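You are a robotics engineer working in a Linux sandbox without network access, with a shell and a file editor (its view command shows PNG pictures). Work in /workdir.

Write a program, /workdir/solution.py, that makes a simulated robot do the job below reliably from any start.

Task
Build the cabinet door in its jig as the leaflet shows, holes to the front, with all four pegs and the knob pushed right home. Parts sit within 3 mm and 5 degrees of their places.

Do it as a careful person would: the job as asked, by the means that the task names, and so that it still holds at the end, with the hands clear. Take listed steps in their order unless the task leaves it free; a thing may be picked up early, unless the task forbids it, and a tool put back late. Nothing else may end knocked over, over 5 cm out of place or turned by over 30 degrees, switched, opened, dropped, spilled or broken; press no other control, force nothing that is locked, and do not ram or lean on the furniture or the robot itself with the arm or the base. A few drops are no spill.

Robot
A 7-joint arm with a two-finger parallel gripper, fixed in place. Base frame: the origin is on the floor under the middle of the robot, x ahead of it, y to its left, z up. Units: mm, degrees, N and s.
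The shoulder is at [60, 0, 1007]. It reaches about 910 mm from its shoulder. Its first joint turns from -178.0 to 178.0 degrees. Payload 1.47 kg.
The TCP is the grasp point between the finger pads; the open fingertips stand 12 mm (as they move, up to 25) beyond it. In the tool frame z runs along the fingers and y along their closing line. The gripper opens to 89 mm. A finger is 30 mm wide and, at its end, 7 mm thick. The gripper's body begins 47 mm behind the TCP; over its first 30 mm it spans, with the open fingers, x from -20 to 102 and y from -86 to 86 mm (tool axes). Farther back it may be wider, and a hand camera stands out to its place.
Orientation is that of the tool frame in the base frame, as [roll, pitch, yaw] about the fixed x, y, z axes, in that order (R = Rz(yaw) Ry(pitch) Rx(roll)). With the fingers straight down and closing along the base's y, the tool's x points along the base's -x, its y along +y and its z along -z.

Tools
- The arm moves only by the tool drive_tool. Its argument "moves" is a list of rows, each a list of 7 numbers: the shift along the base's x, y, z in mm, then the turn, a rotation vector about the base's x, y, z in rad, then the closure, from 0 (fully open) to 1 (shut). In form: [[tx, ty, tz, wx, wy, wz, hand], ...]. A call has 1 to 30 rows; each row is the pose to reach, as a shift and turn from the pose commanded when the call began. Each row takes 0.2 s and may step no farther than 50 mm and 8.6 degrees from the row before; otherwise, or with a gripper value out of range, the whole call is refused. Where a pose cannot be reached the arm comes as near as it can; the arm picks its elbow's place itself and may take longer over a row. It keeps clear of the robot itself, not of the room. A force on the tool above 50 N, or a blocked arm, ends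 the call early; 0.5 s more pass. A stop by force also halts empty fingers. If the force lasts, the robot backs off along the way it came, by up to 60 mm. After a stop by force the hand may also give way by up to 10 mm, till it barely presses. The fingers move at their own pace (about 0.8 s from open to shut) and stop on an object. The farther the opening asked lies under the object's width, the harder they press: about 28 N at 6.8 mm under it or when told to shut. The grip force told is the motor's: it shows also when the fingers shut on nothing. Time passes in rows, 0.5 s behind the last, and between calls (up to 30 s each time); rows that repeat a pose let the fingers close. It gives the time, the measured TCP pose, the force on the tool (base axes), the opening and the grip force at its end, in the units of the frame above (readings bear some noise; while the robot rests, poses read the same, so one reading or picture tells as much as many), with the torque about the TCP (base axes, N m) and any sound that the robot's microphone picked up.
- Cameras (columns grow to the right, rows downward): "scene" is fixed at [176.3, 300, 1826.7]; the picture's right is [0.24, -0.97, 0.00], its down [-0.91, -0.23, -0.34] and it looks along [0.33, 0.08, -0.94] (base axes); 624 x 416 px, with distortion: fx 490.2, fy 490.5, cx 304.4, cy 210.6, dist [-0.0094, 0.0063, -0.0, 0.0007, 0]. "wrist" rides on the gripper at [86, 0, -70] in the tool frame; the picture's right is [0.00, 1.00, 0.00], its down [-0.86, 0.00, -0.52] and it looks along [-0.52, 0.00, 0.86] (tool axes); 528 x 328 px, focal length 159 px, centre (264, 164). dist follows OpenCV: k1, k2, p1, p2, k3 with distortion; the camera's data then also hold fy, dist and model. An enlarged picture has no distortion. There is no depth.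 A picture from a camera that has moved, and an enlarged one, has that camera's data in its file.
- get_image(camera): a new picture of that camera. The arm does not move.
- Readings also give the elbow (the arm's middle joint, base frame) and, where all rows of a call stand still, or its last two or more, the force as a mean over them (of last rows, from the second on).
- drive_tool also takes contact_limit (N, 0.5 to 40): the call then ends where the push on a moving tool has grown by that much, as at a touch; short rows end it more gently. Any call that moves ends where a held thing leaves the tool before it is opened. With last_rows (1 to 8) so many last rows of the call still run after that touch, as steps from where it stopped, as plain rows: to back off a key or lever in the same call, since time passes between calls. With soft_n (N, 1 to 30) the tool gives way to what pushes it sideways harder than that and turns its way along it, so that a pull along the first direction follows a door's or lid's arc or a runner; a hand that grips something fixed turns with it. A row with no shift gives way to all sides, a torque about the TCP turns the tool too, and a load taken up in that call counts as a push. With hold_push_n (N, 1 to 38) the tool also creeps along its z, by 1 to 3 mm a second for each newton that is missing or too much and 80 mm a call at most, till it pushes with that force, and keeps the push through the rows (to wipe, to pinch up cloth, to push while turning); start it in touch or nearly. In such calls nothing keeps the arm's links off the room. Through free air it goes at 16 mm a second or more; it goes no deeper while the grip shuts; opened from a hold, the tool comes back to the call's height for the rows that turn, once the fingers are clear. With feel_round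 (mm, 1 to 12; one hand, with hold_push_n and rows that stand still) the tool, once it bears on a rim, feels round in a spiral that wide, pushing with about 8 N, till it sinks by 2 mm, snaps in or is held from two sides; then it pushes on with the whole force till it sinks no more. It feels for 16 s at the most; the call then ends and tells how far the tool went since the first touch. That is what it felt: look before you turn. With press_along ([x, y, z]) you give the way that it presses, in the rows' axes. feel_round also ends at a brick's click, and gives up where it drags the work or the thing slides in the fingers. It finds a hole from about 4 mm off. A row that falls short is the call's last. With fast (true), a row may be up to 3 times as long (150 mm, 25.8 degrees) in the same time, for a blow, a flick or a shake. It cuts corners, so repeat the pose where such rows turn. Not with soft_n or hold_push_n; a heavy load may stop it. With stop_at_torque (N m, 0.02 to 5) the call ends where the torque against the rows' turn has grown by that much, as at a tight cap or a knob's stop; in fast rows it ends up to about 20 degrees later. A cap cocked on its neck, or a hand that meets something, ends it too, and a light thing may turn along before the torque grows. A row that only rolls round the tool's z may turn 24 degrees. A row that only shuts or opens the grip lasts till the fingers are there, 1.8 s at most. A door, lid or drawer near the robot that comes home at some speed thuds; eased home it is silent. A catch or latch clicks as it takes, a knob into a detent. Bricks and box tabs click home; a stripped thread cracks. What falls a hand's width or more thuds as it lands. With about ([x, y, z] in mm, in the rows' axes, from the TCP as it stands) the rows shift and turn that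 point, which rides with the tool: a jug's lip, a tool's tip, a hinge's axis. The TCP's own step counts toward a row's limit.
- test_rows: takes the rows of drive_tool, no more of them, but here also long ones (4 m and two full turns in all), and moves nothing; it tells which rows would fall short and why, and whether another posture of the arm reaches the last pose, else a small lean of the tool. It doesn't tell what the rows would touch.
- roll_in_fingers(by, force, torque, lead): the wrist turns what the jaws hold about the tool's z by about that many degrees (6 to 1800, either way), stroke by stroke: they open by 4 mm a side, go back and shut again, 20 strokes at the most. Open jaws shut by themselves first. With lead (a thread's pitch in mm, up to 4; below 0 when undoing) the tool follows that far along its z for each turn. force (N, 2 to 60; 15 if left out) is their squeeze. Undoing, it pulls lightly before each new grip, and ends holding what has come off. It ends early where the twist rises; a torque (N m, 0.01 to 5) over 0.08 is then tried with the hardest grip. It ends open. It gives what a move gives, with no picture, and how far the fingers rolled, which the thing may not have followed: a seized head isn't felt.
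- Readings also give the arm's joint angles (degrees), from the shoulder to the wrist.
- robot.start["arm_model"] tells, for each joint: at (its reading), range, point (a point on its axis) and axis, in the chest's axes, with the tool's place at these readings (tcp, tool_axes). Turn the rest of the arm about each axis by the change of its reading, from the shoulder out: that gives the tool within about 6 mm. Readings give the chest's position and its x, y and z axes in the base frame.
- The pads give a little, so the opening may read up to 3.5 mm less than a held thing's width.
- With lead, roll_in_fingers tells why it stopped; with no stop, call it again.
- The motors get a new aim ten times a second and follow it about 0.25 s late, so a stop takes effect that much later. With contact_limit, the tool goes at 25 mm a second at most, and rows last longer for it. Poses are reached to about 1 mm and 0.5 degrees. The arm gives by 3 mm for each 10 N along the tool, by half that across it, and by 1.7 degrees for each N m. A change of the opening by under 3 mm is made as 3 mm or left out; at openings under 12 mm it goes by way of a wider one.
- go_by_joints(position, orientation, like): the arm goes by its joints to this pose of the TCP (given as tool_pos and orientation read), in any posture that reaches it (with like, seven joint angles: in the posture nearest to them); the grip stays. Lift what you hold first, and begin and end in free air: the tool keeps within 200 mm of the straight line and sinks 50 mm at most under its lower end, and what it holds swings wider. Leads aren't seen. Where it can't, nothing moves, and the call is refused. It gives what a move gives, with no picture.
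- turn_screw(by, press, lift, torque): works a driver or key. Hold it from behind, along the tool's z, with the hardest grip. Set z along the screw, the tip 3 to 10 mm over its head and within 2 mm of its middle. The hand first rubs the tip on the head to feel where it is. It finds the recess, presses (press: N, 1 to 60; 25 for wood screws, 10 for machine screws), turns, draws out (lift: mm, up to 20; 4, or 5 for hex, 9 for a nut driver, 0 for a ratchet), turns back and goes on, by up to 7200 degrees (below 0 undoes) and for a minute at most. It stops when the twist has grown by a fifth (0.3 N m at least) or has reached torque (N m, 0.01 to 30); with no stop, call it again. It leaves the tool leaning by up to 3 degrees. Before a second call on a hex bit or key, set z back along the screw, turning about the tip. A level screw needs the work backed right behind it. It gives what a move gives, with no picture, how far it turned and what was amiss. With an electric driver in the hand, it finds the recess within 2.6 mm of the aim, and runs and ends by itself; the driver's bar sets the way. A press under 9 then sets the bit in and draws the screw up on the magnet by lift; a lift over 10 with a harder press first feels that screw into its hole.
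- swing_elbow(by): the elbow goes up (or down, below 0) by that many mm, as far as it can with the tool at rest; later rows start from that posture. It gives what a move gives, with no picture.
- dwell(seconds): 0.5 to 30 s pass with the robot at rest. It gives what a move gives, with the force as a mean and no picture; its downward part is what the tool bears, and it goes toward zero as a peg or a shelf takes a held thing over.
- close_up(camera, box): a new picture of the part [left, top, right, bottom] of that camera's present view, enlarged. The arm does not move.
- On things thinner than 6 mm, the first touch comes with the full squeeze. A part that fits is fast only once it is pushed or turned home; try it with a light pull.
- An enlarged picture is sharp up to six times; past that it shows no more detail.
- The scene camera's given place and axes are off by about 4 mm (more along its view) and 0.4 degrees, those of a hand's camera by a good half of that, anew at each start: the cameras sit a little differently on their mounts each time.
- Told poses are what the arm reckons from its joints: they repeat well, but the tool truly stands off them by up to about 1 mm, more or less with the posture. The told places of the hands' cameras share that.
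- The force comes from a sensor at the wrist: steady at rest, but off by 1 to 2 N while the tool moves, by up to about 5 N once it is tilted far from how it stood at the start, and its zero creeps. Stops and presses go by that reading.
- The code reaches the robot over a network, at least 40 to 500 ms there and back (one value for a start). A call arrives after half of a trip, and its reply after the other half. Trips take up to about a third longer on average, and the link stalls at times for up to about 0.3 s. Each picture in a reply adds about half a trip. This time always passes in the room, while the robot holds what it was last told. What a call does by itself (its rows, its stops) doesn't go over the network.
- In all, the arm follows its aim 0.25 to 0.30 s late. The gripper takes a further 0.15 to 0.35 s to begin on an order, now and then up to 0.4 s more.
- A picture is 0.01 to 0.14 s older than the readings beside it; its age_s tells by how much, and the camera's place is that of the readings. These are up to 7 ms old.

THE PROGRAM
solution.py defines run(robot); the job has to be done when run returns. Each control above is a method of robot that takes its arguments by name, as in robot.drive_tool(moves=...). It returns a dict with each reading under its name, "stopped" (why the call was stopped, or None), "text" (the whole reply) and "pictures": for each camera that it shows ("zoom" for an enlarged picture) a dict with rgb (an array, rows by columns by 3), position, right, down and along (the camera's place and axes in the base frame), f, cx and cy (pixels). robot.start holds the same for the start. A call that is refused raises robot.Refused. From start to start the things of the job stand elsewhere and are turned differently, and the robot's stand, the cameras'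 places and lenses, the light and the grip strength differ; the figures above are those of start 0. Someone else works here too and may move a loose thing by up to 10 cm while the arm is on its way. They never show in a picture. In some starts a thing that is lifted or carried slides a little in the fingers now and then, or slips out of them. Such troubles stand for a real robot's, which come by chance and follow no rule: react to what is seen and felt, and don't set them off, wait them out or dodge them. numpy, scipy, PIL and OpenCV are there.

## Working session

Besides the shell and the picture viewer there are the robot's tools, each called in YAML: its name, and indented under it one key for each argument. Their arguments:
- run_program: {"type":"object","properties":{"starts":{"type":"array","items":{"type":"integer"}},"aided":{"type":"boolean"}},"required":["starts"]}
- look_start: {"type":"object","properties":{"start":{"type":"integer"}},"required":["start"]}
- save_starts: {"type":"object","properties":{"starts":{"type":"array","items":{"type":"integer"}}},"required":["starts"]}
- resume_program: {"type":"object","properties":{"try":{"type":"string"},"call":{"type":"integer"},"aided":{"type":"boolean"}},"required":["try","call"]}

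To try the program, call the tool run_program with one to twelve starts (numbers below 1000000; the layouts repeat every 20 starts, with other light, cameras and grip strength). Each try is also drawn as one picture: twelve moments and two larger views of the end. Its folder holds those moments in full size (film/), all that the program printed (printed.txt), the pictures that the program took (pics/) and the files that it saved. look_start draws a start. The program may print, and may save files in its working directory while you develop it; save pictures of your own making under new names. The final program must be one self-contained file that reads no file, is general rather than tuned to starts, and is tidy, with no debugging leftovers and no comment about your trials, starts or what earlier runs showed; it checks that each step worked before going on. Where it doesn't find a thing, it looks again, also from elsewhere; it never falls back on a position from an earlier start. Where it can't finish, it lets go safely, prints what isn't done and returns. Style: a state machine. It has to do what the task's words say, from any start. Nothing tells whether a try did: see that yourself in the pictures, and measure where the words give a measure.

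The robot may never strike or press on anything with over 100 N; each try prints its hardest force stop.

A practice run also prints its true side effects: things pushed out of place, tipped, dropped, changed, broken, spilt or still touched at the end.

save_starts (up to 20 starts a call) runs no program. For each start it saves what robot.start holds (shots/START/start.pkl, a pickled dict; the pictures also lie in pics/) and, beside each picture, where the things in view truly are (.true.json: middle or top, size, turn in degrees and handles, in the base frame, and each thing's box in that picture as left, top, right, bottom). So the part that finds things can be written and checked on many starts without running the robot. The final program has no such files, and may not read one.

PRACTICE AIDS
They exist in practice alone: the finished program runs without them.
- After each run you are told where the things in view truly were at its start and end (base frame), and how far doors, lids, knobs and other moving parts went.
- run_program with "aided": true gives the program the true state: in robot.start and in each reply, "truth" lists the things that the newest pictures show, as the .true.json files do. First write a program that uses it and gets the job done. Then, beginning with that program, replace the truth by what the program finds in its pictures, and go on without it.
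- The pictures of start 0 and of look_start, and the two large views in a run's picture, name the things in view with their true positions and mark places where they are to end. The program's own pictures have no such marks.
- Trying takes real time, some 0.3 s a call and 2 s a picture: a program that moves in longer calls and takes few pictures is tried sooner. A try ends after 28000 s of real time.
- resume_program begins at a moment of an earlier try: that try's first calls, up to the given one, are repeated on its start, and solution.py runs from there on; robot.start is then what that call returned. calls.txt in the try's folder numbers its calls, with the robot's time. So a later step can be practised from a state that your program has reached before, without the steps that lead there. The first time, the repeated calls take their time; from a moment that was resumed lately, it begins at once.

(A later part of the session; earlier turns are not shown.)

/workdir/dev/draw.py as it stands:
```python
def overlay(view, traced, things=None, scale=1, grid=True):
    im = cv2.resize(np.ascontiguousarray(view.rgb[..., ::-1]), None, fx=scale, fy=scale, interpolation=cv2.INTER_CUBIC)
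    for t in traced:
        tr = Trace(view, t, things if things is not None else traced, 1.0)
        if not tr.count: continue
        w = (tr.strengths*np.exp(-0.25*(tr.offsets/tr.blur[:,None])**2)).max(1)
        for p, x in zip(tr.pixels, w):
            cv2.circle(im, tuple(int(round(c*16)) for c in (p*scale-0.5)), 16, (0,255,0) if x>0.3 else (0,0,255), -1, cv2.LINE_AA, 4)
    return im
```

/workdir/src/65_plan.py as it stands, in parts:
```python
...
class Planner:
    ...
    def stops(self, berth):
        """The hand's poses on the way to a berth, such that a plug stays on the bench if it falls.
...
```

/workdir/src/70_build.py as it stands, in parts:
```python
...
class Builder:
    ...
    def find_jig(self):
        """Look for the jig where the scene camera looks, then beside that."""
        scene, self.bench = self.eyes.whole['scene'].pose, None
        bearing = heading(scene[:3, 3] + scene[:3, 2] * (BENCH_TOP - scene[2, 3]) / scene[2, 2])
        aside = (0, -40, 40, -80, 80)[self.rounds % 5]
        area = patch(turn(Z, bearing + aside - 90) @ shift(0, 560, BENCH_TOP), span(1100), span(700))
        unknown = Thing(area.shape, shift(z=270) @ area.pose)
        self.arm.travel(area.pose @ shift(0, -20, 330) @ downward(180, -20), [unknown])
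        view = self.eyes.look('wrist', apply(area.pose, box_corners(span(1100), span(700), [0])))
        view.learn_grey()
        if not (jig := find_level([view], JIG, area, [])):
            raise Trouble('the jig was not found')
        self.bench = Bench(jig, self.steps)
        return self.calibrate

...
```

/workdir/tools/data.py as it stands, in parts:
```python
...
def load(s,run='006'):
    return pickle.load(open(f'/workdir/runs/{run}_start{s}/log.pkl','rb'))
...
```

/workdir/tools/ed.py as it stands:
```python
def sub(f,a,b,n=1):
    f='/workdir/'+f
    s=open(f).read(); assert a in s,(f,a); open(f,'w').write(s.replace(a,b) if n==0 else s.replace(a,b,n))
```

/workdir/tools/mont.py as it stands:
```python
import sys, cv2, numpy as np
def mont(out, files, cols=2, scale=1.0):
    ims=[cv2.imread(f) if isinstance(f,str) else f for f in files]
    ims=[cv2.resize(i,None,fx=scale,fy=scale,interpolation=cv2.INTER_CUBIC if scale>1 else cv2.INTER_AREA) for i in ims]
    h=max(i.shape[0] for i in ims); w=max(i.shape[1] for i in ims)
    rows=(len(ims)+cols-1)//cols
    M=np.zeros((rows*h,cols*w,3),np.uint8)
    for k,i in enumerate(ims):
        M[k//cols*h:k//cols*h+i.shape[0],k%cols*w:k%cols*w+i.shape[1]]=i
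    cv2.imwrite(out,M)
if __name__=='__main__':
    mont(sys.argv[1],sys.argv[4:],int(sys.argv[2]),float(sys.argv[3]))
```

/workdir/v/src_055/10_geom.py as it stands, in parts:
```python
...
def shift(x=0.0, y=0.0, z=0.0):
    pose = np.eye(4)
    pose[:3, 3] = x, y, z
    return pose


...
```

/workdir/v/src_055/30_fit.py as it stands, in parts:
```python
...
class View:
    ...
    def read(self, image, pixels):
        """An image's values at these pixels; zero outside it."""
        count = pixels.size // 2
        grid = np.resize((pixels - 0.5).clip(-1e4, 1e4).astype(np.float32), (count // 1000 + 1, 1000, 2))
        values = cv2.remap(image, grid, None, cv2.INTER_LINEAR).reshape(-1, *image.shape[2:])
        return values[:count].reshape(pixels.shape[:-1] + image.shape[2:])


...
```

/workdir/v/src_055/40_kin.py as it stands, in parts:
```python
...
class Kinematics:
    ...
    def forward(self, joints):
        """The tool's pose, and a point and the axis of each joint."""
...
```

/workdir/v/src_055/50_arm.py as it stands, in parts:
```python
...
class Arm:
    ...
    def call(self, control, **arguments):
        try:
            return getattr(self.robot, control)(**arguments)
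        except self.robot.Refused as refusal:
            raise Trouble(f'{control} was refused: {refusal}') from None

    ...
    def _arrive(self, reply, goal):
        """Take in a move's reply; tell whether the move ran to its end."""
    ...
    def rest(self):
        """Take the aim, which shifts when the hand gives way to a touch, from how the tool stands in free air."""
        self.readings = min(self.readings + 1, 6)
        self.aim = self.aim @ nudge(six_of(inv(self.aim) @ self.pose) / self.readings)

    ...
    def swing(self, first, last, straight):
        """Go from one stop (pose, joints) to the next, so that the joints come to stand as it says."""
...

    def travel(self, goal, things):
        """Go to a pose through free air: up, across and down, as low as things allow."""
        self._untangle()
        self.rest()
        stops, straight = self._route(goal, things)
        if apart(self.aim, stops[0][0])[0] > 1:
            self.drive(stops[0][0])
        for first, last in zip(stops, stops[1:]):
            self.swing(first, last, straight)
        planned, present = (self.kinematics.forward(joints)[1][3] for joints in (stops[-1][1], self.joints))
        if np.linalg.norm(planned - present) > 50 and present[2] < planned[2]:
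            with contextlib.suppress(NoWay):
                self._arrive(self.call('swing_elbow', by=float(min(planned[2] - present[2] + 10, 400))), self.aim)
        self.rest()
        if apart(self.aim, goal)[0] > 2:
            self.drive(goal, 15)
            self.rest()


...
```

View /workdir/runs/059_start473/film.png

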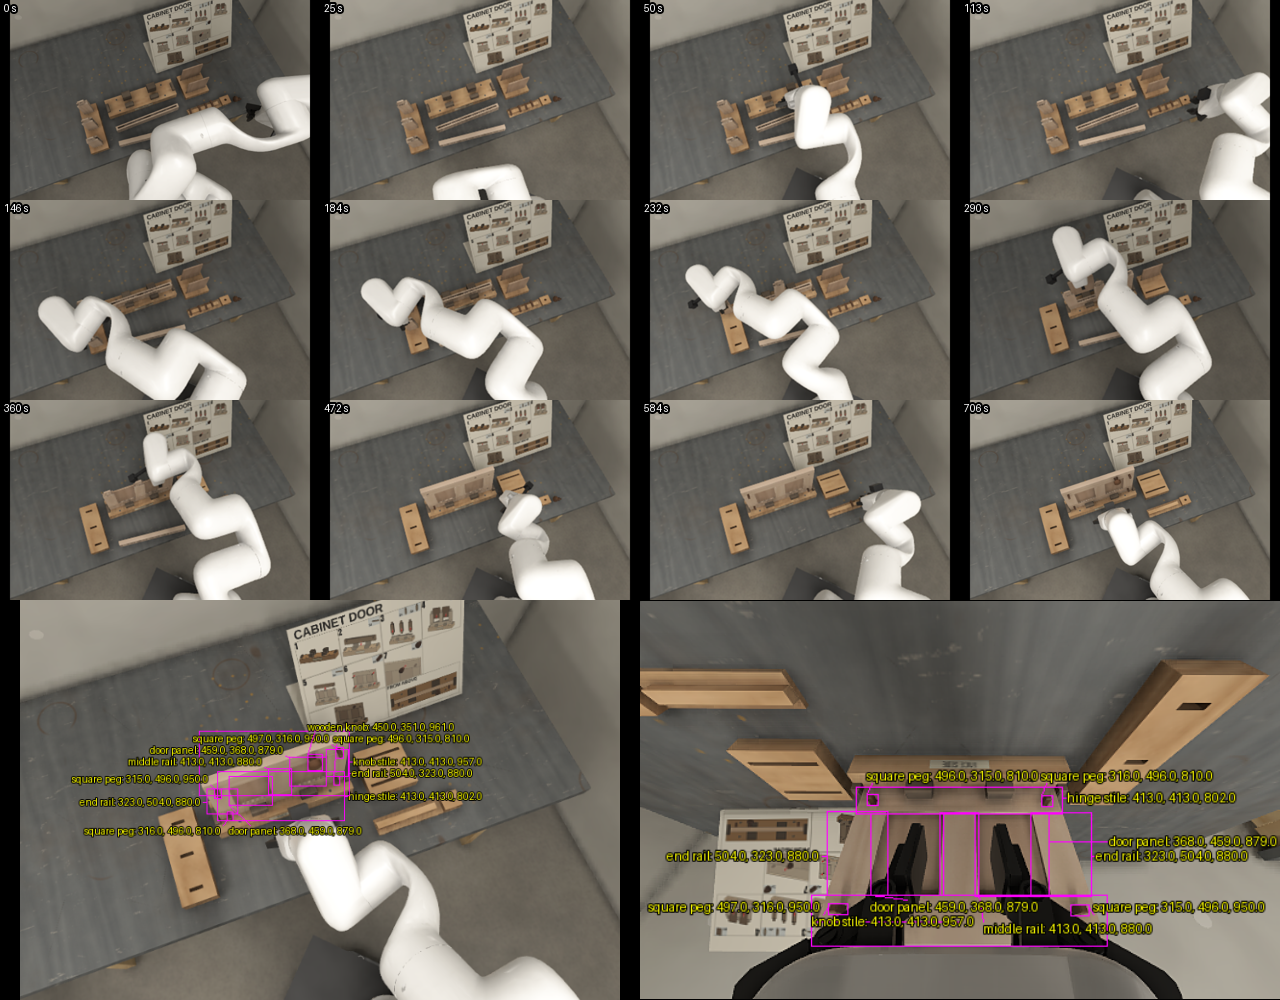

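```bash
cd /workdir && cat tools/data.py | head -60; sed -n 1,30p tools/joints.py
```

```text
import pickle, glob, sys, time
sys.path.insert(0,'/workdir/tools')
from mont import mont
for f in sorted(glob.glob('/workdir/src/*.py'))+['/workdir/dev/draw.py']:
    exec(compile(open(f).read(),f,'exec'))
np.set_printoptions(precision=2,suppress=True,linewidth=160)
def load(s,run='006'):
    return pickle.load(open(f'/workdir/runs/{run}_start{s}/log.pkl','rb'))
STARTS=[1,6,7,8,10,12,14,17]
import json
def pics(run):
    out=[]
    for f in sorted(glob.glob(f'/workdir/runs/{run}/pics/*_zoom.json')):
        j=json.load(open(f)); j['rgb']=cv2.imread(f[:-4]+'png')[...,::-1]; out.append(j)
    return out
def record(run):
    out=[]
    for name in sorted(glob.glob(f'/workdir/runs/{run}/rec*.pkl')):
        f=open(name,'rb')
        try:
            while True: out.append(pickle.load(f))
        except EOFError: pass
    return out
class EndOfRecord(BaseException): pass
class Replay:
    class Refused(Exception): pass
    def __init__(self,run):
        r=record(run); self.start=r[0]; self.calls=r[1:]; self.k=0
    def __getattr__(self,name):
        def f(**a):
            if self.k>=len(self.calls): raise EndOfRecord()
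            c,_,reply=self.calls[self.k]; self.k+=1
            assert c==name,(self.k,c,name)
            return reply
        return f
class Tour(Replay):
    def __init__(self,f):
        r=pickle.load(open(f,'rb')); self.start=r[0]; self.calls=r[1:]; self.k=0
time.sleep=lambda s:None
# joints along a run: python3 tools/joints.py RUN FROM TO  (or RUN... with 'max')
import pickle,glob,sys,numpy as np
def recs(run):
    for f in sorted(glob.glob(f'/workdir/runs/{run}/rec*.pkl'),key=lambda s:int(s.split('rec')[-1][:-4])):
        with open(f,'rb') as h:
            while 1:
                try: yield pickle.load(h)
                except Exception: break
if sys.argv[1]=='max':
    for run in sys.argv[2:]:
        J=np.array([r[2]['joint angles'] for r in recs(run) if isinstance(r,tuple) and 'joint angles' in r[2]])
        if len(J): print(run,J.min(0).round().astype(int),J.max(0).round().astype(int))
else:
    last=None
    for n,r in enumerate(recs(sys.argv[1])):
        if n and int(sys.argv[2])<=n<=int(sys.argv[3]) and 'joint angles' in r[2]:
            j=np.round(r[2]['joint angles']).astype(int)
            if last is None or abs(j-last).max()>8: print(n,r[0],j); last=j
```

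```bash
cd /workdir && cat > tools/first.py <<'EOF'
# the first travel of each recorded run: start joints, and the joints after each of the first drives
import os,pickle,glob,numpy as np
rows=[]
for run in sorted(os.listdir('runs')):
    f=f'runs/{run}/rec0.pkl'
    if run<'033' or not os.path.exists(f): continue
    out=[]
    with open(f,'rb') as h:
        s=pickle.load(h); out.append(np.round(s['joint angles']).astype(int).tolist())
        while True:
            r=pickle.load(h)
            if r[0]=='close_up': break
            out.append(np.round(r[2]['joint angles']).astype(int).tolist())
    rows.append((int(run.split('start')[1])%20,run,out))
for l,run,out in sorted(rows):
    if min(o[1] for o in out)<-22 or l==13: print(l,run,*out[:4])
print(len(rows))
EOF
python3 tools/first.py
```

```text
0 037_start300 [81, -50, -46, 124, -34, 95, -136] [63, -12, -12, 119, -6, 53, 9]
0 047_start380 [74, -22, -49, 123, -18, 73, -147] [74, -23, -47, 120, -17, 77, -148] [61, -12, -13, 119, -6, 53, 9]
1 037_start301 [64, -29, -56, 123, -24, 76, -161] [64, -29, -54, 119, -23, 80, -161] [42, -15, -15, 122, -6, 53, 8]
1 044_start361 [-35, -29, 16, 122, 8, 86, 158] [-10, -22, 14, 122, 6, 70, 79] [12, -14, 15, 121, 4, 53, 0]
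1 045_start361 [-35, -29, 16, 122, 8, 86, 158] [-10, -22, 14, 122, 6, 70, 79] [12, -14, 15, 121, 4, 53, 0]
1 046_start361 [-35, -29, 16, 122, 8, 86, 158] [-10, -22, 14, 122, 5, 70, 79] [12, -14, 15, 121, 3, 53, 0]
1 047_start381 [66, -35, -33, 130, -18, 81, -139] [34, -15, -10, 122, -5, 53, 6]
2 053_start2 [80, -56, -45, 116, -38, 106, -141] [57, -14, -18, 120, -8, 53, 10]
2 054_start2 [80, -56, -45, 116, -38, 106, -141] [57, -14, -18, 120, -8, 53, 10]
2 058_start462 [-35, -29, 15, 119, 7, 88, 159] [-9, -22, 15, 120, 6, 71, 79] [14, -14, 17, 121, 4, 53, 0]
3 034_start263 [69, -33, -31, 116, -16, 92, -138] [40, -14, -8, 121, -4, 53, 7]
3 039_start323 [-110, -50, 74, 103, 47, 93, 139] [-111, -48, 73, 100, 45, 96, 140] [-69, -43, 45, 110, 38, 82, 58] [-48, -27, 53, 121, 28, 58, -19]
3 049_start403 [70, -33, -37, 132, -20, 76, -138] [70, -33, -36, 128, -19, 80, -138] [45, -14, -10, 121, -5, 53, 7]
4 037_start304 [76, -24, 1, 129, 0, 75, -103] [76, -24, 1, 125, 0, 79, -104] [32, -14, -7, 121, -4, 53, 6]
4 048_start304 [76, -24, 1, 129, 0, 75, -103] [76, -24, 1, 125, 0, 79, -104] [32, -14, -7, 121, -4, 53, 5]
4 049_start304 [76, -24, 1, 129, 0, 75, -103] [76, -24, 1, 125, 0, 79, -104] [32, -14, -7, 122, -4, 53, 6]
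4 051_start4 [-102, -42, 56, 118, 34, 89, 125] [-65, -39, 44, 118, 33, 78, 51] [-39, -27, 55, 120, 29, 58, -18] [-14, -18, 36, 121, 13, 54, -7]
4 058_start304 [76, -24, 1, 129, 0, 75, -103] [76, -24, 1, 125, 0, 79, -104] [32, -14, -7, 122, -4, 53, 5]
5 034_start265 [69, -36, -34, 120, -20, 90, -140] [39, -15, -13, 122, -6, 53, 7]
5 037_start305 [-110, -50, 75, 105, 48, 92, 138] [-111, -49, 73, 102, 46, 94, 139] [-65, -44, 46, 110, 40, 83, 58] [-41, -31, 58, 119, 33, 60, -21]
5 059_start465 [77, -43, -54, 113, -33, 95, -151] [49, -15, -21, 121, -9, 54, 9]
6 038_start306 [69, -37, -35, 124, -20, 87, -139] [49, -12, -3, 119, -3, 53, 7]
6 042_start346 [78, -46, -44, 125, -30, 92, -137] [52, -14, -15, 120, -7, 53, 9]
6 043_start346 [78, -46, -44, 125, -30, 92, -137] [54, -14, -17, 120, -7, 53, 9]
6 047_start386 [75, -49, -50, 122, -36, 93, -145] [54, -14, -16, 120, -7, 53, 9]
6 052_start6 [63, -36, -24, 121, -14, 92, -138] [38, -13, 1, 120, -1, 53, 5]
6 053_start6 [63, -36, -24, 121, -14, 92, -138] [38, -13, 2, 120, -1, 53, 5]
6 054_start6 [63, -36, -24, 121, -14, 92, -138] [38, -13, 2, 120, -2, 53, 5]
7 056_start427 [81, -42, -52, 116, -32, 93, -144] [56, -14, -20, 121, -9, 53, 10]
7 058_start427 [81, -42, -52, 116, -32, 93, -144] [56, -14, -21, 121, -9, 53, 10]
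8 059_start468 [91, -36, -64, 117, -32, 82, -143] [91, -35, -62, 113, -31, 85, -144] [66, -14, -23, 120, -10, 53, 12]
10 034_start270 [73, -25, -41, 127, -17, 72, -141] [73, -25, -39, 120, -16, 80, -141] [48, -23, -33, 121, -14, 67, -63] [26, -18, -31, 122, -12, 54, 8]
10 037_start310 [88, -40, -53, 120, -30, 88, -136] [59, -33, -39, 120, -26, 73, -57] [40, -20, -40, 122, -18, 55, 13] [34, -19, -35, 122, -15, 54, 11]
10 048_start270 [73, -25, -41, 127, -17, 72, -141] [73, -25, -39, 120, -16, 81, -141] [48, -23, -33, 121, -14, 67, -63] [26, -18, -31, 122, -12, 54, 8]
10 059_start470 [95, -30, -61, 114, -26, 82, -139] [63, -28, -43, 118, -22, 70, -60] [42, -20, -40, 122, -18, 55, 13] [36, -19, -36, 122, -15, 54, 11]
11 034_start271 [81, -26, 0, 120, 0, 86, -99] [39, -14, -6, 121, -4, 53, 6]
11 036_start291 [67, -23, -30, 112, -12, 89, -141] [43, -13, -8, 120, -4, 53, 7]
11 043_start351 [88, -38, -61, 117, -32, 85, -143] [60, -15, -24, 121, -10, 53, 11]
12 033_start252 [66, -27, 3, 128, 1, 79, -112] [24, -14, 0, 121, -1, 53, 3]
12 051_start12 [95, -33, -60, 121, -29, 78, -134] [95, -32, -58, 118, -27, 82, -134] [65, -16, -30, 121, -13, 54, 13]
12 052_start12 [95, -33, -60, 121, -29, 78, -134] [95, -32, -58, 118, -27, 82, -134] [65, -16, -30, 121, -13, 54, 13]
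12 053_start12 [95, -33, -60, 121, -29, 78, -134] [95, -32, -58, 118, -27, 82, -134] [65, -16, -30, 121, -13, 54, 13]
12 054_start12 [95, -33, -60, 121, -29, 78, -134] [95, -32, -58, 118, -27, 82, -134] [65, -16, -30, 121, -13, 54, 13]
12 056_start432 [84, -46, -46, 118, -31, 96, -136] [54, -15, -23, 121, -10, 53, 10]
12 059_start472 [65, -33, -27, 118, -15, 92, -138] [37, -14, -5, 121, -3, 53, 6]
13 033_start253 [76, -25, -1, 126, 0, 80, -104] [42, -12, 1, 120, -2, 53, 5]
13 036_start293 [56, -18, -36, 120, -11, 75, -156] [56, -19, -36, 116, -11, 79, -156] [36, -14, -6, 121, -4, 53, 6]
13 038_start313 [52, -30, 0, 133, 0, 76, -128] [52, -30, 0, 129, 0, 80, -128] [22, -14, 14, 120, 2, 53, 2]
13 044_start373 [83, -44, -59, 122, -36, 85, -144] [83, -43, -57, 118, -35, 89, -145] [61, -14, -20, 120, -8, 53, 10]
13 045_start373 [83, -44, -59, 122, -36, 85, -144] [83, -43, -57, 118, -35, 89, -145] [61, -14, -20, 120, -9, 53, 10]
13 046_start373 [83, -44, -59, 122, -36, 85, -144] [83, -43, -57, 118, -35, 89, -145] [60, -14, -20, 120, -9, 53, 10]
13 048_start313 [52, -30, 0, 133, 0, 76, -128] [52, -30, 0, 129, 0, 80, -128] [22, -13, 14, 120, 3, 53, 2]
13 059_start473 [-91, -54, 49, 118, 39, 101, 132] [-52, -44, 39, 118, 34, 85, 55] [-56, -50, 54, 115, 51, 83, -5] [-55, -50, 53, 115, 51, 84, -6]
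14 036_start294 [73, -38, -38, 128, -22, 84, -137] [42, -14, -15, 121, -7, 53, 8]
14 038_start314 [68, -34, -32, 124, -17, 86, -138] [38, -14, -12, 121, -5, 53, 7]
14 056_start434 [69, -37, -36, 125, -21, 87, -139] [39, -14, -14, 121, -6, 53, 7]
15 036_start295 [70, -29, -38, 120, -17, 84, -143] [46, -14, -13, 121, -6, 53, 8]
16 033_start256 [81, -46, -43, 122, -29, 94, -135] [59, -12, -13, 119, -6, 53, 9]
16 043_start356 [68, -42, -38, 123, -24, 92, -143] [49, -12, -2, 119, -3, 53, 7]
16 058_start436 [88, -24, 0, 128, 0, 76, -92] [49, -12, -4, 119, -3, 53, 7]
17 039_start317 [100, -25, -68, 115, -24, 76, -140] [99, -25, -66, 112, -23, 80, -140] [75, -13, -26, 119, -11, 53, 12]
17 044_start377 [80, -25, -52, 120, -20, 76, -144] [80, -25, -50, 116, -19, 80, -144] [62, -12, -15, 120, -7, 53, 10]
17 045_start377 [80, -25, -52, 120, -20, 76, -144] [80, -25, -50, 116, -19, 80, -144] [62, -13, -15, 120, -7, 53, 10]
17 046_start377 [80, -25, -52, 120, -20, 76, -144] [80, -25, -50, 116, -19, 80, -144] [62, -13, -15, 120, -7, 53, 10]
17 048_start117 [71, -29, -41, 128, -19, 76, -141] [71, -30, -39, 124, -18, 80, -141] [52, -12, -6, 120, -4, 53, 8]
17 049_start117 [71, -29, -41, 128, -19, 76, -141] [71, -29, -39, 124, -18, 80, -141] [52, -12, -6, 119, -4, 53, 8]
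17 058_start117 [71, -29, -41, 128, -19, 76, -141] [71, -29, -39, 124, -18, 80, -141] [52, -12, -6, 119, -4, 53, 8]
18 039_start318 [63, -32, -30, 118, -15, 91, -143] [44, -12, 1, 120, -2, 53, 6]
18 049_start398 [80, -42, -42, 119, -26, 94, -136] [58, -12, -12, 119, -6, 53, 9]
19 034_start279 [88, -41, -60, 124, -35, 82, -139] [88, -40, -58, 120, -33, 85, -140] [55, -17, -30, 122, -13, 54, 12]
19 037_start299 [83, -26, 0, 134, 0, 72, -97] [83, -26, 1, 130, 0, 76, -97] [40, -13, -6, 120, -4, 53, 6]
19 058_start459 [75, -49, -46, 127, -33, 91, -139] [54, -13, -12, 120, -6, 53, 9]
137
```

```bash
cd /workdir && grep -h "out of reach, appr" runs/0[345]*/log.txt | sed 's/.*out of reach, approached as far as the arm can: //' | sed 's/row [0-9]*//g; s/short by.*degrees//' | awk -F'[' '{print $1}' | sort | uniq -c | sort -rn | head; grep -c "meet the robot" runs/0[345]*/log.txt | grep -v ':0'; grep -h "meet the robot" runs/0[345]*/log.txt | cut -c1-60,190-290 | head -30; cat tools/ed.py; ls dev
```

```text
      9  
      6  (: the arm is stretched; ) 
      5  (: the arm would meet the robot's body; ) 
      2  / stops so far: 1, the hardest at 50 N 
      2  (: joint 3, 7 at its end (1 is at the shoulder); ) 
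      1  (: the arm is stretched; ) / stops so far: 1, the hardest at 50 N 
      1  (: the arm can't take that pose from this posture; ) 
      1  (: joint 6, 7 at its end (1 is at the shoulder); ) 
runs/046_start373/log.txt:1
runs/052_start6/log.txt:1
runs/059_start473/log.txt:3
   #271 t523 drive n8 [-182.7 -245.7   52.6] r26  -> [-346.7dy; short by 19.0 mm and 2.0 degrees) [  46   21   85  145 -100   82  149]
   #68 t232 drive n6 [ 0.   0.  -7.9] r0 {'contact_limit': 5uld meet the robot's body; short by 4.0 mm and 0.0 degrees) [  72   10   24  164  -86   68 -118]
   #2 t7 drive n16 [-12.5 246.5 -74.4] r109  -> [ 452.4  228body; short by 17.0 mm and 6.0 degrees) [-56 -50  54 115  51  83  -5]
   #3 t8 drive n9 [  87.3 -246.1  -38.4] r11  -> [ 453.   22ody; short by 28.0 mm and 2.0 degrees) [-55 -50  53 115  51  84  -6]
   #4 t9 drive n13 [-342.1  305.6  -44.3] r80  -> [ 453.   2's body; short by 40.0 mm and 6.0 degrees) [-55 -50  53 115  51  84  -6]
def sub(f,a,b,n=1):
    f='/workdir/'+f
    s=open(f).read(); assert a in s,(f,a); open(f,'w').write(s.replace(a,b) if n==0 else s.replace(a,b,n))
belief.py
draw.py
e1.py
e2.py
e3.py
e4.py
e5.py
e6.py
explore_lib.py
fault.py
flat.py
flatp.py
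fpanel.py
fpeg.py
topdown.py
topple.py
trace.py
wrong.py
xlib.py
```

```bash
cd /workdir && cp -r src v/src_059 && python3 - <<'EOF'
exec(open('tools/ed.py').read())
sub('src/50_arm.py','''    def travel(self, goal, things):
''','''    def _raise_elbow(self, posture):
        """Swing the elbow up, if it has drifted from its place in a posture to a lower one."""
        planned, present = (self.kinematics.forward(joints)[1][3] for joints in (posture, self.joints))
        if np.linalg.norm(planned - present) > 50 and present[2] < planned[2]:
            with contextlib.suppress(NoWay):
                self._arrive(self.call('swing_elbow', by=float(min(planned[2] - present[2] + 10, 400))), self.aim)

    def travel(self, goal, things):
''')
sub('src/50_arm.py','''        for first, last in zip(stops, stops[1:]):
            self.swing(first, last, straight)
        planned, present = (self.kinematics.forward(joints)[1][3] for joints in (stops[-1][1], self.joints))
        if np.linalg.norm(planned - present) > 50 and present[2] < planned[2]:
            with contextlib.suppress(NoWay):
                self._arrive(self.call('swing_elbow', by=float(min(planned[2] - present[2] + 10, 400))), self.aim)
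        self.rest()
''','''        try:
            for first, last in zip(stops, stops[1:]):
                self.swing(first, last, straight)
        except NoWay:
            self._raise_elbow(stops[-1][1])     # it may have come up against the robot's own stand
            raise
        self._raise_elbow(stops[-1][1])
        self.rest()
''')
sub('src/70_build.py','''        """Look for the jig where the scene camera looks, then beside that."""''','''        """Look for the jig where the scene camera looks, twice, and then beside that."""''')
sub('src/70_build.py','''(0, -40, 40, -80, 80)[self.rounds % 5]''','''(0, 0, -40, 40, 0, -80, 80)[self.rounds % 7]''')
EOF
cat > dev/stop.py <<'EOF'

Builder.choose = lambda self: None
EOF
./mk.sh dev dev/stop.py; tail -30 dev/trace.py
```

```text
def examine(self, pose, level, **k):
    r, t = _examine(self, pose, level, **k); t.r = r; _RATED.append('%.0f%s' % (100 * r, '' if level else '/')); return r, t
Swarm.examine = examine
_take = Bench.take_stock
def take_stock(self, views, doubted):
    old = self.loose[:]
    _take(self, views, doubted)
    _draw([views[k] for k in (0, -3, -5, -2)], self.things(), self.things())
    log('  M%03d stock' % _N[0], len(self.loose), 'mounts', [six_of(m.pose).round(1) for m in _B[0].eyes.mounts.values()], 'MISSING %s' % [NAMES[id(k.shape)] for k in self.kinds.values() if self.missing(k)] if len(self.loose) + len(self.door) < 12 else '')
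    for part in self.loose:
        if part not in old or 'ERR' in _err(part): log('  found' if part not in old else '  kept', _name(part), '%.2f' % part.r, six_of(inv(_J()) @ part.pose).round(), _err(part))
Bench.take_stock = take_stock
_init = Builder.__init__
def init(self, robot):
    _init(self, robot); _B[0] = self; _dump(robot.start)
Builder.__init__ = init
def _wrap(name):
    f = getattr(Builder, name)
    @functools.wraps(f)
    def g(self, *a, **k):
        log('==', name, self.step.name if self.step else '', 'cpu %.0f' % time.process_time(),
            'grip w%d c%.0f gap %d %s %s' % (self.plan.grip.width, self.plan.grip.cost, self.plan.gap, (inv(_J()) @ self.plan.pick)[:3, 2].round(2), 'HOME' if self.plan.berth.final else 'perch') if name == 'grasp' else '')
        try: return f(self, *a, **k)
        except Trouble as t:
            log('!! TROUBLE', t); raise
        except Exception:
            log('!! CRASH', traceback.format_exc()); raise
    setattr(Builder, name, g)
for _n in 'find_jig calibrate survey approach grasp fit press check inspect recover finish give_up look_around carry release drag lever topple let_go feel_seated trace_slip'.split():
    if hasattr(Builder, _n): _wrap(_n)
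```

run_program:
  starts: [473,323,305,4]
  aided: true

```text
start 473: the program ran to its end; ended at 52 s after 31 calls; force stops 0; side effects: none; picture: runs/060_start473/film.png
truly, at the start (base frame, mm): hinge stile middle [343.0, 344.0, 762.0], turned -43.0 degrees; knob stile middle [278.0, 289.0, 762.0], turned -50.0 degrees; end rail middle [141.0, 488.0, 829.0], turned -45.0 degrees; middle rail middle [198.0, 545.0, 829.0], turned -45.0 degrees; end rail middle [254.0, 601.0, 829.0], turned 135.0 degrees; door panel middle [566.0, 198.0, 808.0], turned -45.0 degrees; door panel middle [615.0, 248.0, 808.0], turned -45.0 degrees; square peg middle [451.0, 176.0, 766.0], turned -50.0 degrees; square peg middle [484.0, 145.0, 766.0], turned -45.0 degrees; square peg middle [507.0, 122.0, 766.0], turned -53.0 degrees; square peg middle [532.0, 103.0, 766.0], turned -47.0 degrees; wooden knob middle [612.0, -2.0, 751.0], turned -12.0 degrees
truly, at the end (base frame, mm): hinge stile middle [343.0, 344.0, 762.0], turned -43.0 degrees; knob stile middle [278.0, 289.0, 762.0], turned -50.0 degrees; end rail middle [141.0, 488.0, 829.0], turned -45.0 degrees; middle rail middle [198.0, 545.0, 829.0], turned -45.0 degrees; end rail middle [254.0, 601.0, 829.0], turned 135.0 degrees; door panel middle [566.0, 198.0, 808.0], turned -45.0 degrees; door panel middle [615.0, 248.0, 808.0], turned -45.0 degrees; square peg middle [451.0, 176.0, 766.0], turned -50.0 degrees; square peg middle [484.0, 145.0, 766.0], turned -45.0 degrees; square peg middle [507.0, 122.0, 766.0], turned -53.0 degrees; square peg middle [532.0, 103.0, 766.0], turned -47.0 degrees; wooden knob middle [612.0, -2.0, 751.0], turned -12.0 degrees; leaflet middle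 [793.0, 334.0, 873.0], turned -43.0 degrees
find_jig: a pose is out of reach
find_jig: a pose is out of reach
find_jig: a pose is out of reach
find_jig: a pose is out of reach
find_jig: a pose is out of reach
find_jig: the jig was not found
find_jig: the jig was not found

start 323: the program ran to its end; ended at 23 s after 15 calls; force stops 0; side effects: none; picture: runs/060_start323/film.png
truly, at the start (base frame, mm): hinge stile middle [433.0, 281.0, 762.0], turned -42.0 degrees; knob stile middle [371.0, 244.0, 762.0], turned -45.0 degrees; end rail middle [212.0, 417.0, 829.0], turned -45.0 degrees; middle rail middle [269.0, 474.0, 829.0], turned -45.0 degrees; end rail middle [325.0, 530.0, 829.0], turned 135.0 degrees; door panel middle [636.0, 127.0, 808.0], turned -45.0 degrees; door panel middle [686.0, 177.0, 808.0], turned -45.0 degrees; square peg middle [526.0, 104.0, 766.0], turned -39.0 degrees; square peg middle [566.0, 61.0, 766.0], turned -46.0 degrees; square peg middle [583.0, 46.0, 766.0], turned -45.0 degrees; square peg middle [612.0, 18.0, 766.0], turned -45.0 degrees; wooden knob middle [649.0, -20.0, 772.0], turned -45.0 degrees
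truly, at the end (base frame, mm): hinge stile middle [433.0, 281.0, 762.0], turned -42.0 degrees; knob stile middle [371.0, 244.0, 762.0], turned -45.0 degrees; end rail middle [212.0, 417.0, 829.0], turned -45.0 degrees; middle rail middle [269.0, 474.0, 829.0], turned -45.0 degrees; end rail middle [325.0, 530.0, 829.0], turned 135.0 degrees; door panel middle [636.0, 127.0, 808.0], turned -45.0 degrees; door panel middle [686.0, 177.0, 808.0], turned -45.0 degrees; square peg middle [526.0, 104.0, 766.0], turned -39.0 degrees; square peg middle [566.0, 61.0, 766.0], turned -46.0 degrees; square peg middle [583.0, 46.0, 766.0], turned -45.0 degrees; square peg middle [612.0, 18.0, 766.0], turned -45.0 degrees; wooden knob middle [649.0, -20.0, 772.0], turned -45.0 degrees; leaflet middle [857.0, 301.0, 873.0], turned -48.0 degrees

start 305: the program ran to its end; ended at 21 s after 14 calls; force stops 0; side effects: none; picture: runs/060_start305/film.png
truly, at the start (base frame, mm): hinge stile middle [355.0, 280.0, 762.0], turned -51.0 degrees; knob stile middle [304.0, 226.0, 762.0], turned -44.0 degrees; end rail middle [141.0, 417.0, 829.0], turned -45.0 degrees; middle rail middle [198.0, 474.0, 829.0], turned -45.0 degrees; end rail middle [254.0, 530.0, 829.0], turned 135.0 degrees; door panel middle [566.0, 127.0, 808.0], turned -45.0 degrees; door panel middle [615.0, 177.0, 808.0], turned -45.0 degrees; square peg middle [456.0, 103.0, 766.0], turned -45.0 degrees; square peg middle [489.0, 69.0, 766.0], turned -47.0 degrees; square peg middle [510.0, 46.0, 766.0], turned -46.0 degrees; square peg middle [549.0, 14.0, 766.0], turned -43.0 degrees; wooden knob middle [612.0, -81.0, 751.0], turned 140.0 degrees
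truly, at the end (base frame, mm): hinge stile middle [355.0, 280.0, 762.0], turned -51.0 degrees; knob stile middle [304.0, 226.0, 762.0], turned -44.0 degrees; end rail middle [141.0, 417.0, 829.0], turned -45.0 degrees; middle rail middle [198.0, 474.0, 829.0], turned -45.0 degrees; end rail middle [254.0, 530.0, 829.0], turned 135.0 degrees; door panel middle [566.0, 127.0, 808.0], turned -45.0 degrees; door panel middle [615.0, 177.0, 808.0], turned -45.0 degrees; square peg middle [456.0, 103.0, 766.0], turned -45.0 degrees; square peg middle [489.0, 69.0, 766.0], turned -47.0 degrees; square peg middle [510.0, 46.0, 766.0], turned -46.0 degrees; square peg middle [549.0, 14.0, 766.0], turned -43.0 degrees; wooden knob middle [612.0, -81.0, 751.0], turned 140.0 degrees

start 4: the program ran to its end; ended at 24 s after 14 calls; force stops 0; side effects: none; picture: runs/060_start4/film.png
truly, at the start (base frame, mm): hinge stile middle [505.0, 274.0, 762.0], turned -40.0 degrees; knob stile middle [440.0, 229.0, 762.0], turned -44.0 degrees; end rail middle [283.0, 417.0, 829.0], turned -45.0 degrees; middle rail middle [339.0, 474.0, 829.0], turned -45.0 degrees; end rail middle [396.0, 530.0, 829.0], turned 135.0 degrees; door panel middle [707.0, 127.0, 808.0], turned -45.0 degrees; door panel middle [757.0, 177.0, 808.0], turned -45.0 degrees; square peg middle [604.0, 103.0, 766.0], turned -47.0 degrees; square peg middle [634.0, 72.0, 766.0], turned -46.0 degrees; square peg middle [659.0, 43.0, 766.0], turned -48.0 degrees; square peg middle [681.0, 12.0, 766.0], turned -44.0 degrees; wooden knob middle [720.0, -20.0, 772.0], turned -45.0 degrees
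truly, at the end (base frame, mm): hinge stile middle [505.0, 274.0, 762.0], turned -40.0 degrees; knob stile middle [440.0, 229.0, 762.0], turned -44.0 degrees; end rail middle [283.0, 417.0, 829.0], turned -45.0 degrees; middle rail middle [339.0, 474.0, 829.0], turned -45.0 degrees; end rail middle [396.0, 530.0, 829.0], turned 135.0 degrees; door panel middle [707.0, 127.0, 808.0], turned -45.0 degrees; door panel middle [757.0, 177.0, 808.0], turned -45.0 degrees; square peg middle [604.0, 103.0, 766.0], turned -47.0 degrees; square peg middle [634.0, 72.0, 766.0], turned -46.0 degrees; square peg middle [659.0, 43.0, 766.0], turned -48.0 degrees; square peg middle [681.0, 12.0, 766.0], turned -44.0 degrees; wooden knob middle [720.0, -20.0, 772.0], turned -45.0 degrees
```

```bash
cd /workdir && grep -v TRUE runs/060_start473/log.txt | cut -c1-300; python3 - <<'EOF'
import pickle,numpy as np
with open('runs/060_start473/rec0.pkl','rb') as h:
    s=pickle.load(h); print(s['elbow'], s['arm_model']['range'])
    for i in range(16):
        r=pickle.load(h)
        if r[0]!='close_up': print(r[0],{k:v for k,v in r[1].items() if k!='moves'},r[2]['elbow'],np.round(r[2]['joint angles']), r[2]['text'][:200].replace('\n',' | ') if r[0]=='swing_elbow' else '')
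EOF
```

```text
== find_jig  cpu 1 
   #1 t4 drive n16 [ 30.9 134.4  60.5] r109  -> [ 437.9   87.4 1144.3] F [0 0 0] gap 89.0 sq0  
   #2 t7 drive n16 [-12.5 246.5 -74.4] r109  -> [ 452.8  228.6 1108.6] F [0 0 0] gap 89.0 sq0 out of reach, approached as far as the arm can: row 11 (row 11: the arm would meet the robot's body; short by 17.0 mm and 6.0 degrees) [-56 -50  54 115  51  84  -5]
   #3 t8 swing  -> [ 452.8  228.3 1108.6] F [0 0 0] gap 89.0 sq0 out of reach, approached as far as the arm can: row 1 [-56 -50  54 115  51  84  -5]
!! TROUBLE a pose is out of reach
== recover  cpu 1 
== find_jig  cpu 1 
   #4 t9 drive n7 [-28.1 105.2 -38.6] r40  -> [ 451.9  227.8 1109.9] F [0 0 0] gap 89.0 sq0 out of reach, approached as far as the arm can: row 1 (row 1: the arm would meet the robot's body; short by 35.0 mm and 5.0 degrees) [-56 -50  54 115  51  84  -5]
   #5 t10 swing  -> [ 451.9  227.8 1109.8] F [0 0 0] gap 89.0 sq0 out of reach, approached as far as the arm can: row 1 [-56 -50  54 115  51  84  -5]
!! TROUBLE a pose is out of reach
== recover  cpu 1 
== find_jig  cpu 1 
   #6 t11 drive n9 [  87.8 -245.3  -39.8] r11  -> [ 451.7  225.  1113.1] F [0 0 0] gap 89.0 sq0 out of reach, approached as far as the arm can: row 1 (row 1: the arm would meet the robot's body; short by 31.0 mm and 2.0 degrees) [-55 -50  53 115  51  84  -5]
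   #7 t12 swing  -> [ 451.8  225.  1113.2] F [0 0 0] gap 89.0 sq0 out of reach, approached as far as the arm can: row 1 [-55 -50  53 115  51  84  -5]
!! TROUBLE a pose is out of reach
== recover  cpu 1 
== find_jig  cpu 1 
   #8 t13 drive n13 [-340.9  303.5  -43.2] r80  -> [ 451.8  225.  1113.2] F [0 0 0] gap 89.0 sq0 out of reach, approached as far as the arm can: row 1 (row 1: the arm would meet the robot's body; short by 40.0 mm and 6.0 degrees) [-55 -50  53 115  51  84  -5]
   #9 t14 swing  -> [ 451.8  225.  1113.2] F [0 0 0] gap 89.0 sq0 out of reach, approached as far as the arm can: row 1 [-55 -50  53 115  51  84  -5]
!! TROUBLE a pose is out of reach
== recover  cpu 1 
== find_jig  cpu 1 
   #10 t14 drive n7 [-27.1 108.5 -43.2] r40  -> [ 451.8  225.  1113.2] F [0 0 0] gap 89.0 sq0 out of reach, approached as far as the arm can: row 1 (row 1: the arm would meet the robot's body; short by 37.0 mm and 5.0 degrees) [-55 -50  53 115  51  84  -5]
   #11 t15 swing  -> [ 451.8  225.  1113.2] F [0 0 0] gap 89.0 sq0 out of reach, approached as far as the arm can: row 1 [-55 -50  53 115  51  84  -5]
!! TROUBLE a pose is out of reach
== recover  cpu 1 
== find_jig  cpu 1 
   #12 t19 drive n16 [ -49.6 -585.3  -43.2] r43  -> [ 402.7 -360.8 1069.6] F [0 0 0] gap 89.0 sq0  
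   #13 t20 swing  -> [ 402.5 -360.6 1069.9] F [0 0 0] gap 89.0 sq0  [-93 -16  41 119  17  54 -18]
!! TROUBLE the jig was not found
== recover  cpu 2 
== find_jig  cpu 2 
   #15 t26 drive n20 [ 56.1 712.8  16.7] r83  -> [ 458.2  352.4 1086.6] F [0 0 0] gap 89.0 sq0  
   #16 t32 drive n20 [-713.2  123.9  -16.6] r77  -> [-255.4  476.5 1070. ] F [-1  0  0] gap 89.0 sq0  
   #17 t33 swing  -> [-255.   476.6 1069.8] F [0 0 0] gap 89.0 sq0  [ 50  12  80 103 -18  56  18]
!! TROUBLE the jig was not found
== recover  cpu 3 
== find_jig  cpu 3 
   #19 t39 drive n20 [ 679.5 -142.8   50.1] r80  -> [ 424.3  333.7 1120.7] F [-1  0  0] gap 89.0 sq0  
   #20 t41 drive n4 [  0.1  -0.  -50.1] r0  -> [ 424.   334.1 1070.5] F [0 0 0] gap 89.0 sq0  
== calibrate  cpu 4 
   #22 t44 drive n5 [  54.3   -4.5 -160.2] r8  -> [120.2 -50.  170. ] F [0 0 0] gap 89.0 sq0  
   #25 t46 drive n5 [-120.   30.  -20.] r25  -> [  0.4 -20.2 149.9] F [0 0 0] gap 89.0 sq0  
   #28 t50 drive n13 [-60.1  20.1  20. ] r90  -> [-59.9   0.1 170.4] F [ 0 -1  0] gap 89.0 sq0  
   #29 t51 swing  -> [-60.1  -0.1 170.1] F [0 0 0] gap 89.0 sq0  [ 25  22  36 103 -15  60 -69]
[103.0, 218.0, 1204.9] [[-175.0, 175.0], [-116.0, 118.0], [-175.0, 175.0], [-3.0, 181.0], [-175.0, 175.0], [-95.0, 178.0], [-175.0, 175.0]]
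drive_tool {} [-21.0, 156.0, 1246.8] [-52. -44.  39. 117.  34.  85.  55.] 
drive_tool {} [-21.0, 193.9, 1217.0] [-56. -50.  54. 115.  51.  84.  -5.] 
swing_elbow {'by': 97.00087512847949} [-21.0, 193.9, 1217.0] [-56. -50.  54. 115.  51.  84.  -5.] time: 8.0 | tool_pos: [452.8, 228.3, 1108.6] | orientation: [-169.1, -15.2, -4.0] | ft_force: [-0.3, -0.2, -0.1] | moment: [0.02, -0.04, 0.0] | finger_gap: 89.0 | gripper_force: 0.1 | joint angles: [-55.6, -50.4, 5
drive_tool {} [-21.9, 194.2, 1218.0] [-56. -50.  54. 115.  51.  84.  -5.] 
swing_elbow {'by': 96.8864914532162} [-21.9, 194.2, 1218.0] [-56. -50.  54. 115.  51.  84.  -5.] time: 9.8 | tool_pos: [451.9, 227.8, 1109.8] | orientation: [-169.1, -15.2, -4.0] | ft_force: [-0.1, 0.0, 0.2] | moment: [0.01, -0.02, 0.0] | finger_gap: 89.0 | gripper_force: 0.0 | joint angles: [-55.5, -50.4, 54.
drive_tool {} [-23.1, 193.0, 1218.0] [-55. -50.  53. 115.  51.  84.  -5.] 
swing_elbow {'by': 95.53961636297186} [-23.1, 193.0, 1218.0] [-55. -50.  53. 115.  51.  84.  -5.] time: 11.7 | tool_pos: [451.8, 225.0, 1113.2] | orientation: [-168.8, -15.6, -4.1] | ft_force: [-0.3, -0.1, 0.0] | moment: [0.0, -0.05, -0.01] | finger_gap: 89.0 | gripper_force: 0.0 | joint angles: [-55.2, -50.4, 
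drive_tool {} [-23.1, 193.0, 1218.0] [-55. -50.  53. 115.  51.  84.  -5.] 
swing_elbow {'by': 95.5610255870688} [-23.1, 193.0, 1218.0] [-55. -50.  53. 115.  51.  84.  -5.] time: 13.5 | tool_pos: [451.8, 225.0, 1113.2] | orientation: [-168.8, -15.6, -4.1] | ft_force: [-0.4, 0.2, 0.1] | moment: [-0.04, -0.06, -0.03] | finger_gap: 89.0 | gripper_force: 0.0 | joint angles: [-55.2, -50.4,
drive_tool {} [-23.1, 193.0, 1218.0] [-55. -50.  53. 115.  51.  84.  -5.] 
swing_elbow {'by': 96.43186769011436} [-23.1, 193.0, 1218.0] [-55. -50.  53. 115.  51.  84.  -5.] time: 15.4 | tool_pos: [451.8, 225.0, 1113.2] | orientation: [-168.8, -15.6, -4.1] | ft_force: [-0.3, 0.1, 0.2] | moment: [-0.02, -0.04, -0.02] | finger_gap: 89.0 | gripper_force: 0.2 | joint angles: [-55.2, -50.4,
drive_tool {} [96.8, 42.1, 1299.1] [-93. -16.  41. 119.  17.  54. -18.] 
swing_elbow {'by': 15.161428616591593} [96.8, 42.1, 1299.1] [-93. -16.  41. 119.  17.  54. -18.] time: 20.4 | tool_pos: [402.5, -360.6, 1069.9] | orientation: [179.8, -20.2, -41.6] | ft_force: [-0.1, 0.4, 0.4] | moment: [-0.03, 0.01, -0.02] | finger_gap: 89.0 | gripper_force: 0.1 | joint angles: [-93.4, -16.3,
drive_tool {} [11.9, 113.0, 1278.0] [-44. -26.  70. 109.  35.  62. -23.] 
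drive_tool {} [65.9, 86.9, 1291.9] [ 50.  12.  80. 103. -19.  56.  18.] 
```

```bash
cd /workdir && cp v/src_059/*.py src/ && python3 - <<'EOF'
exec(open('tools/ed.py').read())
sub('src/50_arm.py','''    def travel(self, goal, things):
''','''    def raise_elbow(self, by):
        with contextlib.suppress(NoWay):
            self._arrive(self.call('swing_elbow', by=float(min(by, 400))), self.aim)

    def travel(self, goal, things):
''')
sub('src/50_arm.py','''            with contextlib.suppress(NoWay):
                self._arrive(self.call('swing_elbow', by=float(min(planned[2] - present[2] + 10, 400))), self.aim)
        self.rest()
''','''            self.raise_elbow(planned[2] - present[2] + 10)
        self.rest()
''')
sub('src/70_build.py','''        """Look for the jig where the scene camera looks, then beside that."""''','''        """Look for the jig where the scene camera looks, twice, and then beside that."""''')
sub('src/70_build.py','''(0, -40, 40, -80, 80)[self.rounds % 5]''','''(0, 0, -40, 40, -80, 80)[self.rounds % 6]''')
sub('src/70_build.py','''        self.arm.travel(area.pose @ shift(0, -20, 330)''','''        if self.arm.joints[2] > 30:     # the elbow hangs to the side on which the stand has its pole
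            self.arm.raise_elbow(100)
        self.arm.travel(area.pose @ shift(0, -20, 330)''')
EOF
diff -r v/src_059 src; ./mk.sh dev dev/stop.py
```

```text
diff -r v/src_059/50_arm.py src/50_arm.py
218a219,222
>     def raise_elbow(self, by):
>         with contextlib.suppress(NoWay):
>             self._arrive(self.call('swing_elbow', by=float(min(by, 400))), self.aim)
> 
230,231c234
<             with contextlib.suppress(NoWay):
<                 self._arrive(self.call('swing_elbow', by=float(min(planned[2] - present[2] + 10, 400))), self.aim)
---
>             self.raise_elbow(planned[2] - present[2] + 10)
diff -r v/src_059/70_build.py src/70_build.py
52c52
<         """Look for the jig where the scene camera looks, then beside that."""
---
>         """Look for the jig where the scene camera looks, twice, and then beside that."""
55c55
<         aside = (0, -40, 40, -80, 80)[self.rounds % 5]
---
>         aside = (0, 0, -40, 40, -80, 80)[self.rounds % 6]
57a58,59
>         if self.arm.joints[2] > 30:     # the elbow hangs to the side on which the stand has its pole
>             self.arm.raise_elbow(100)
```

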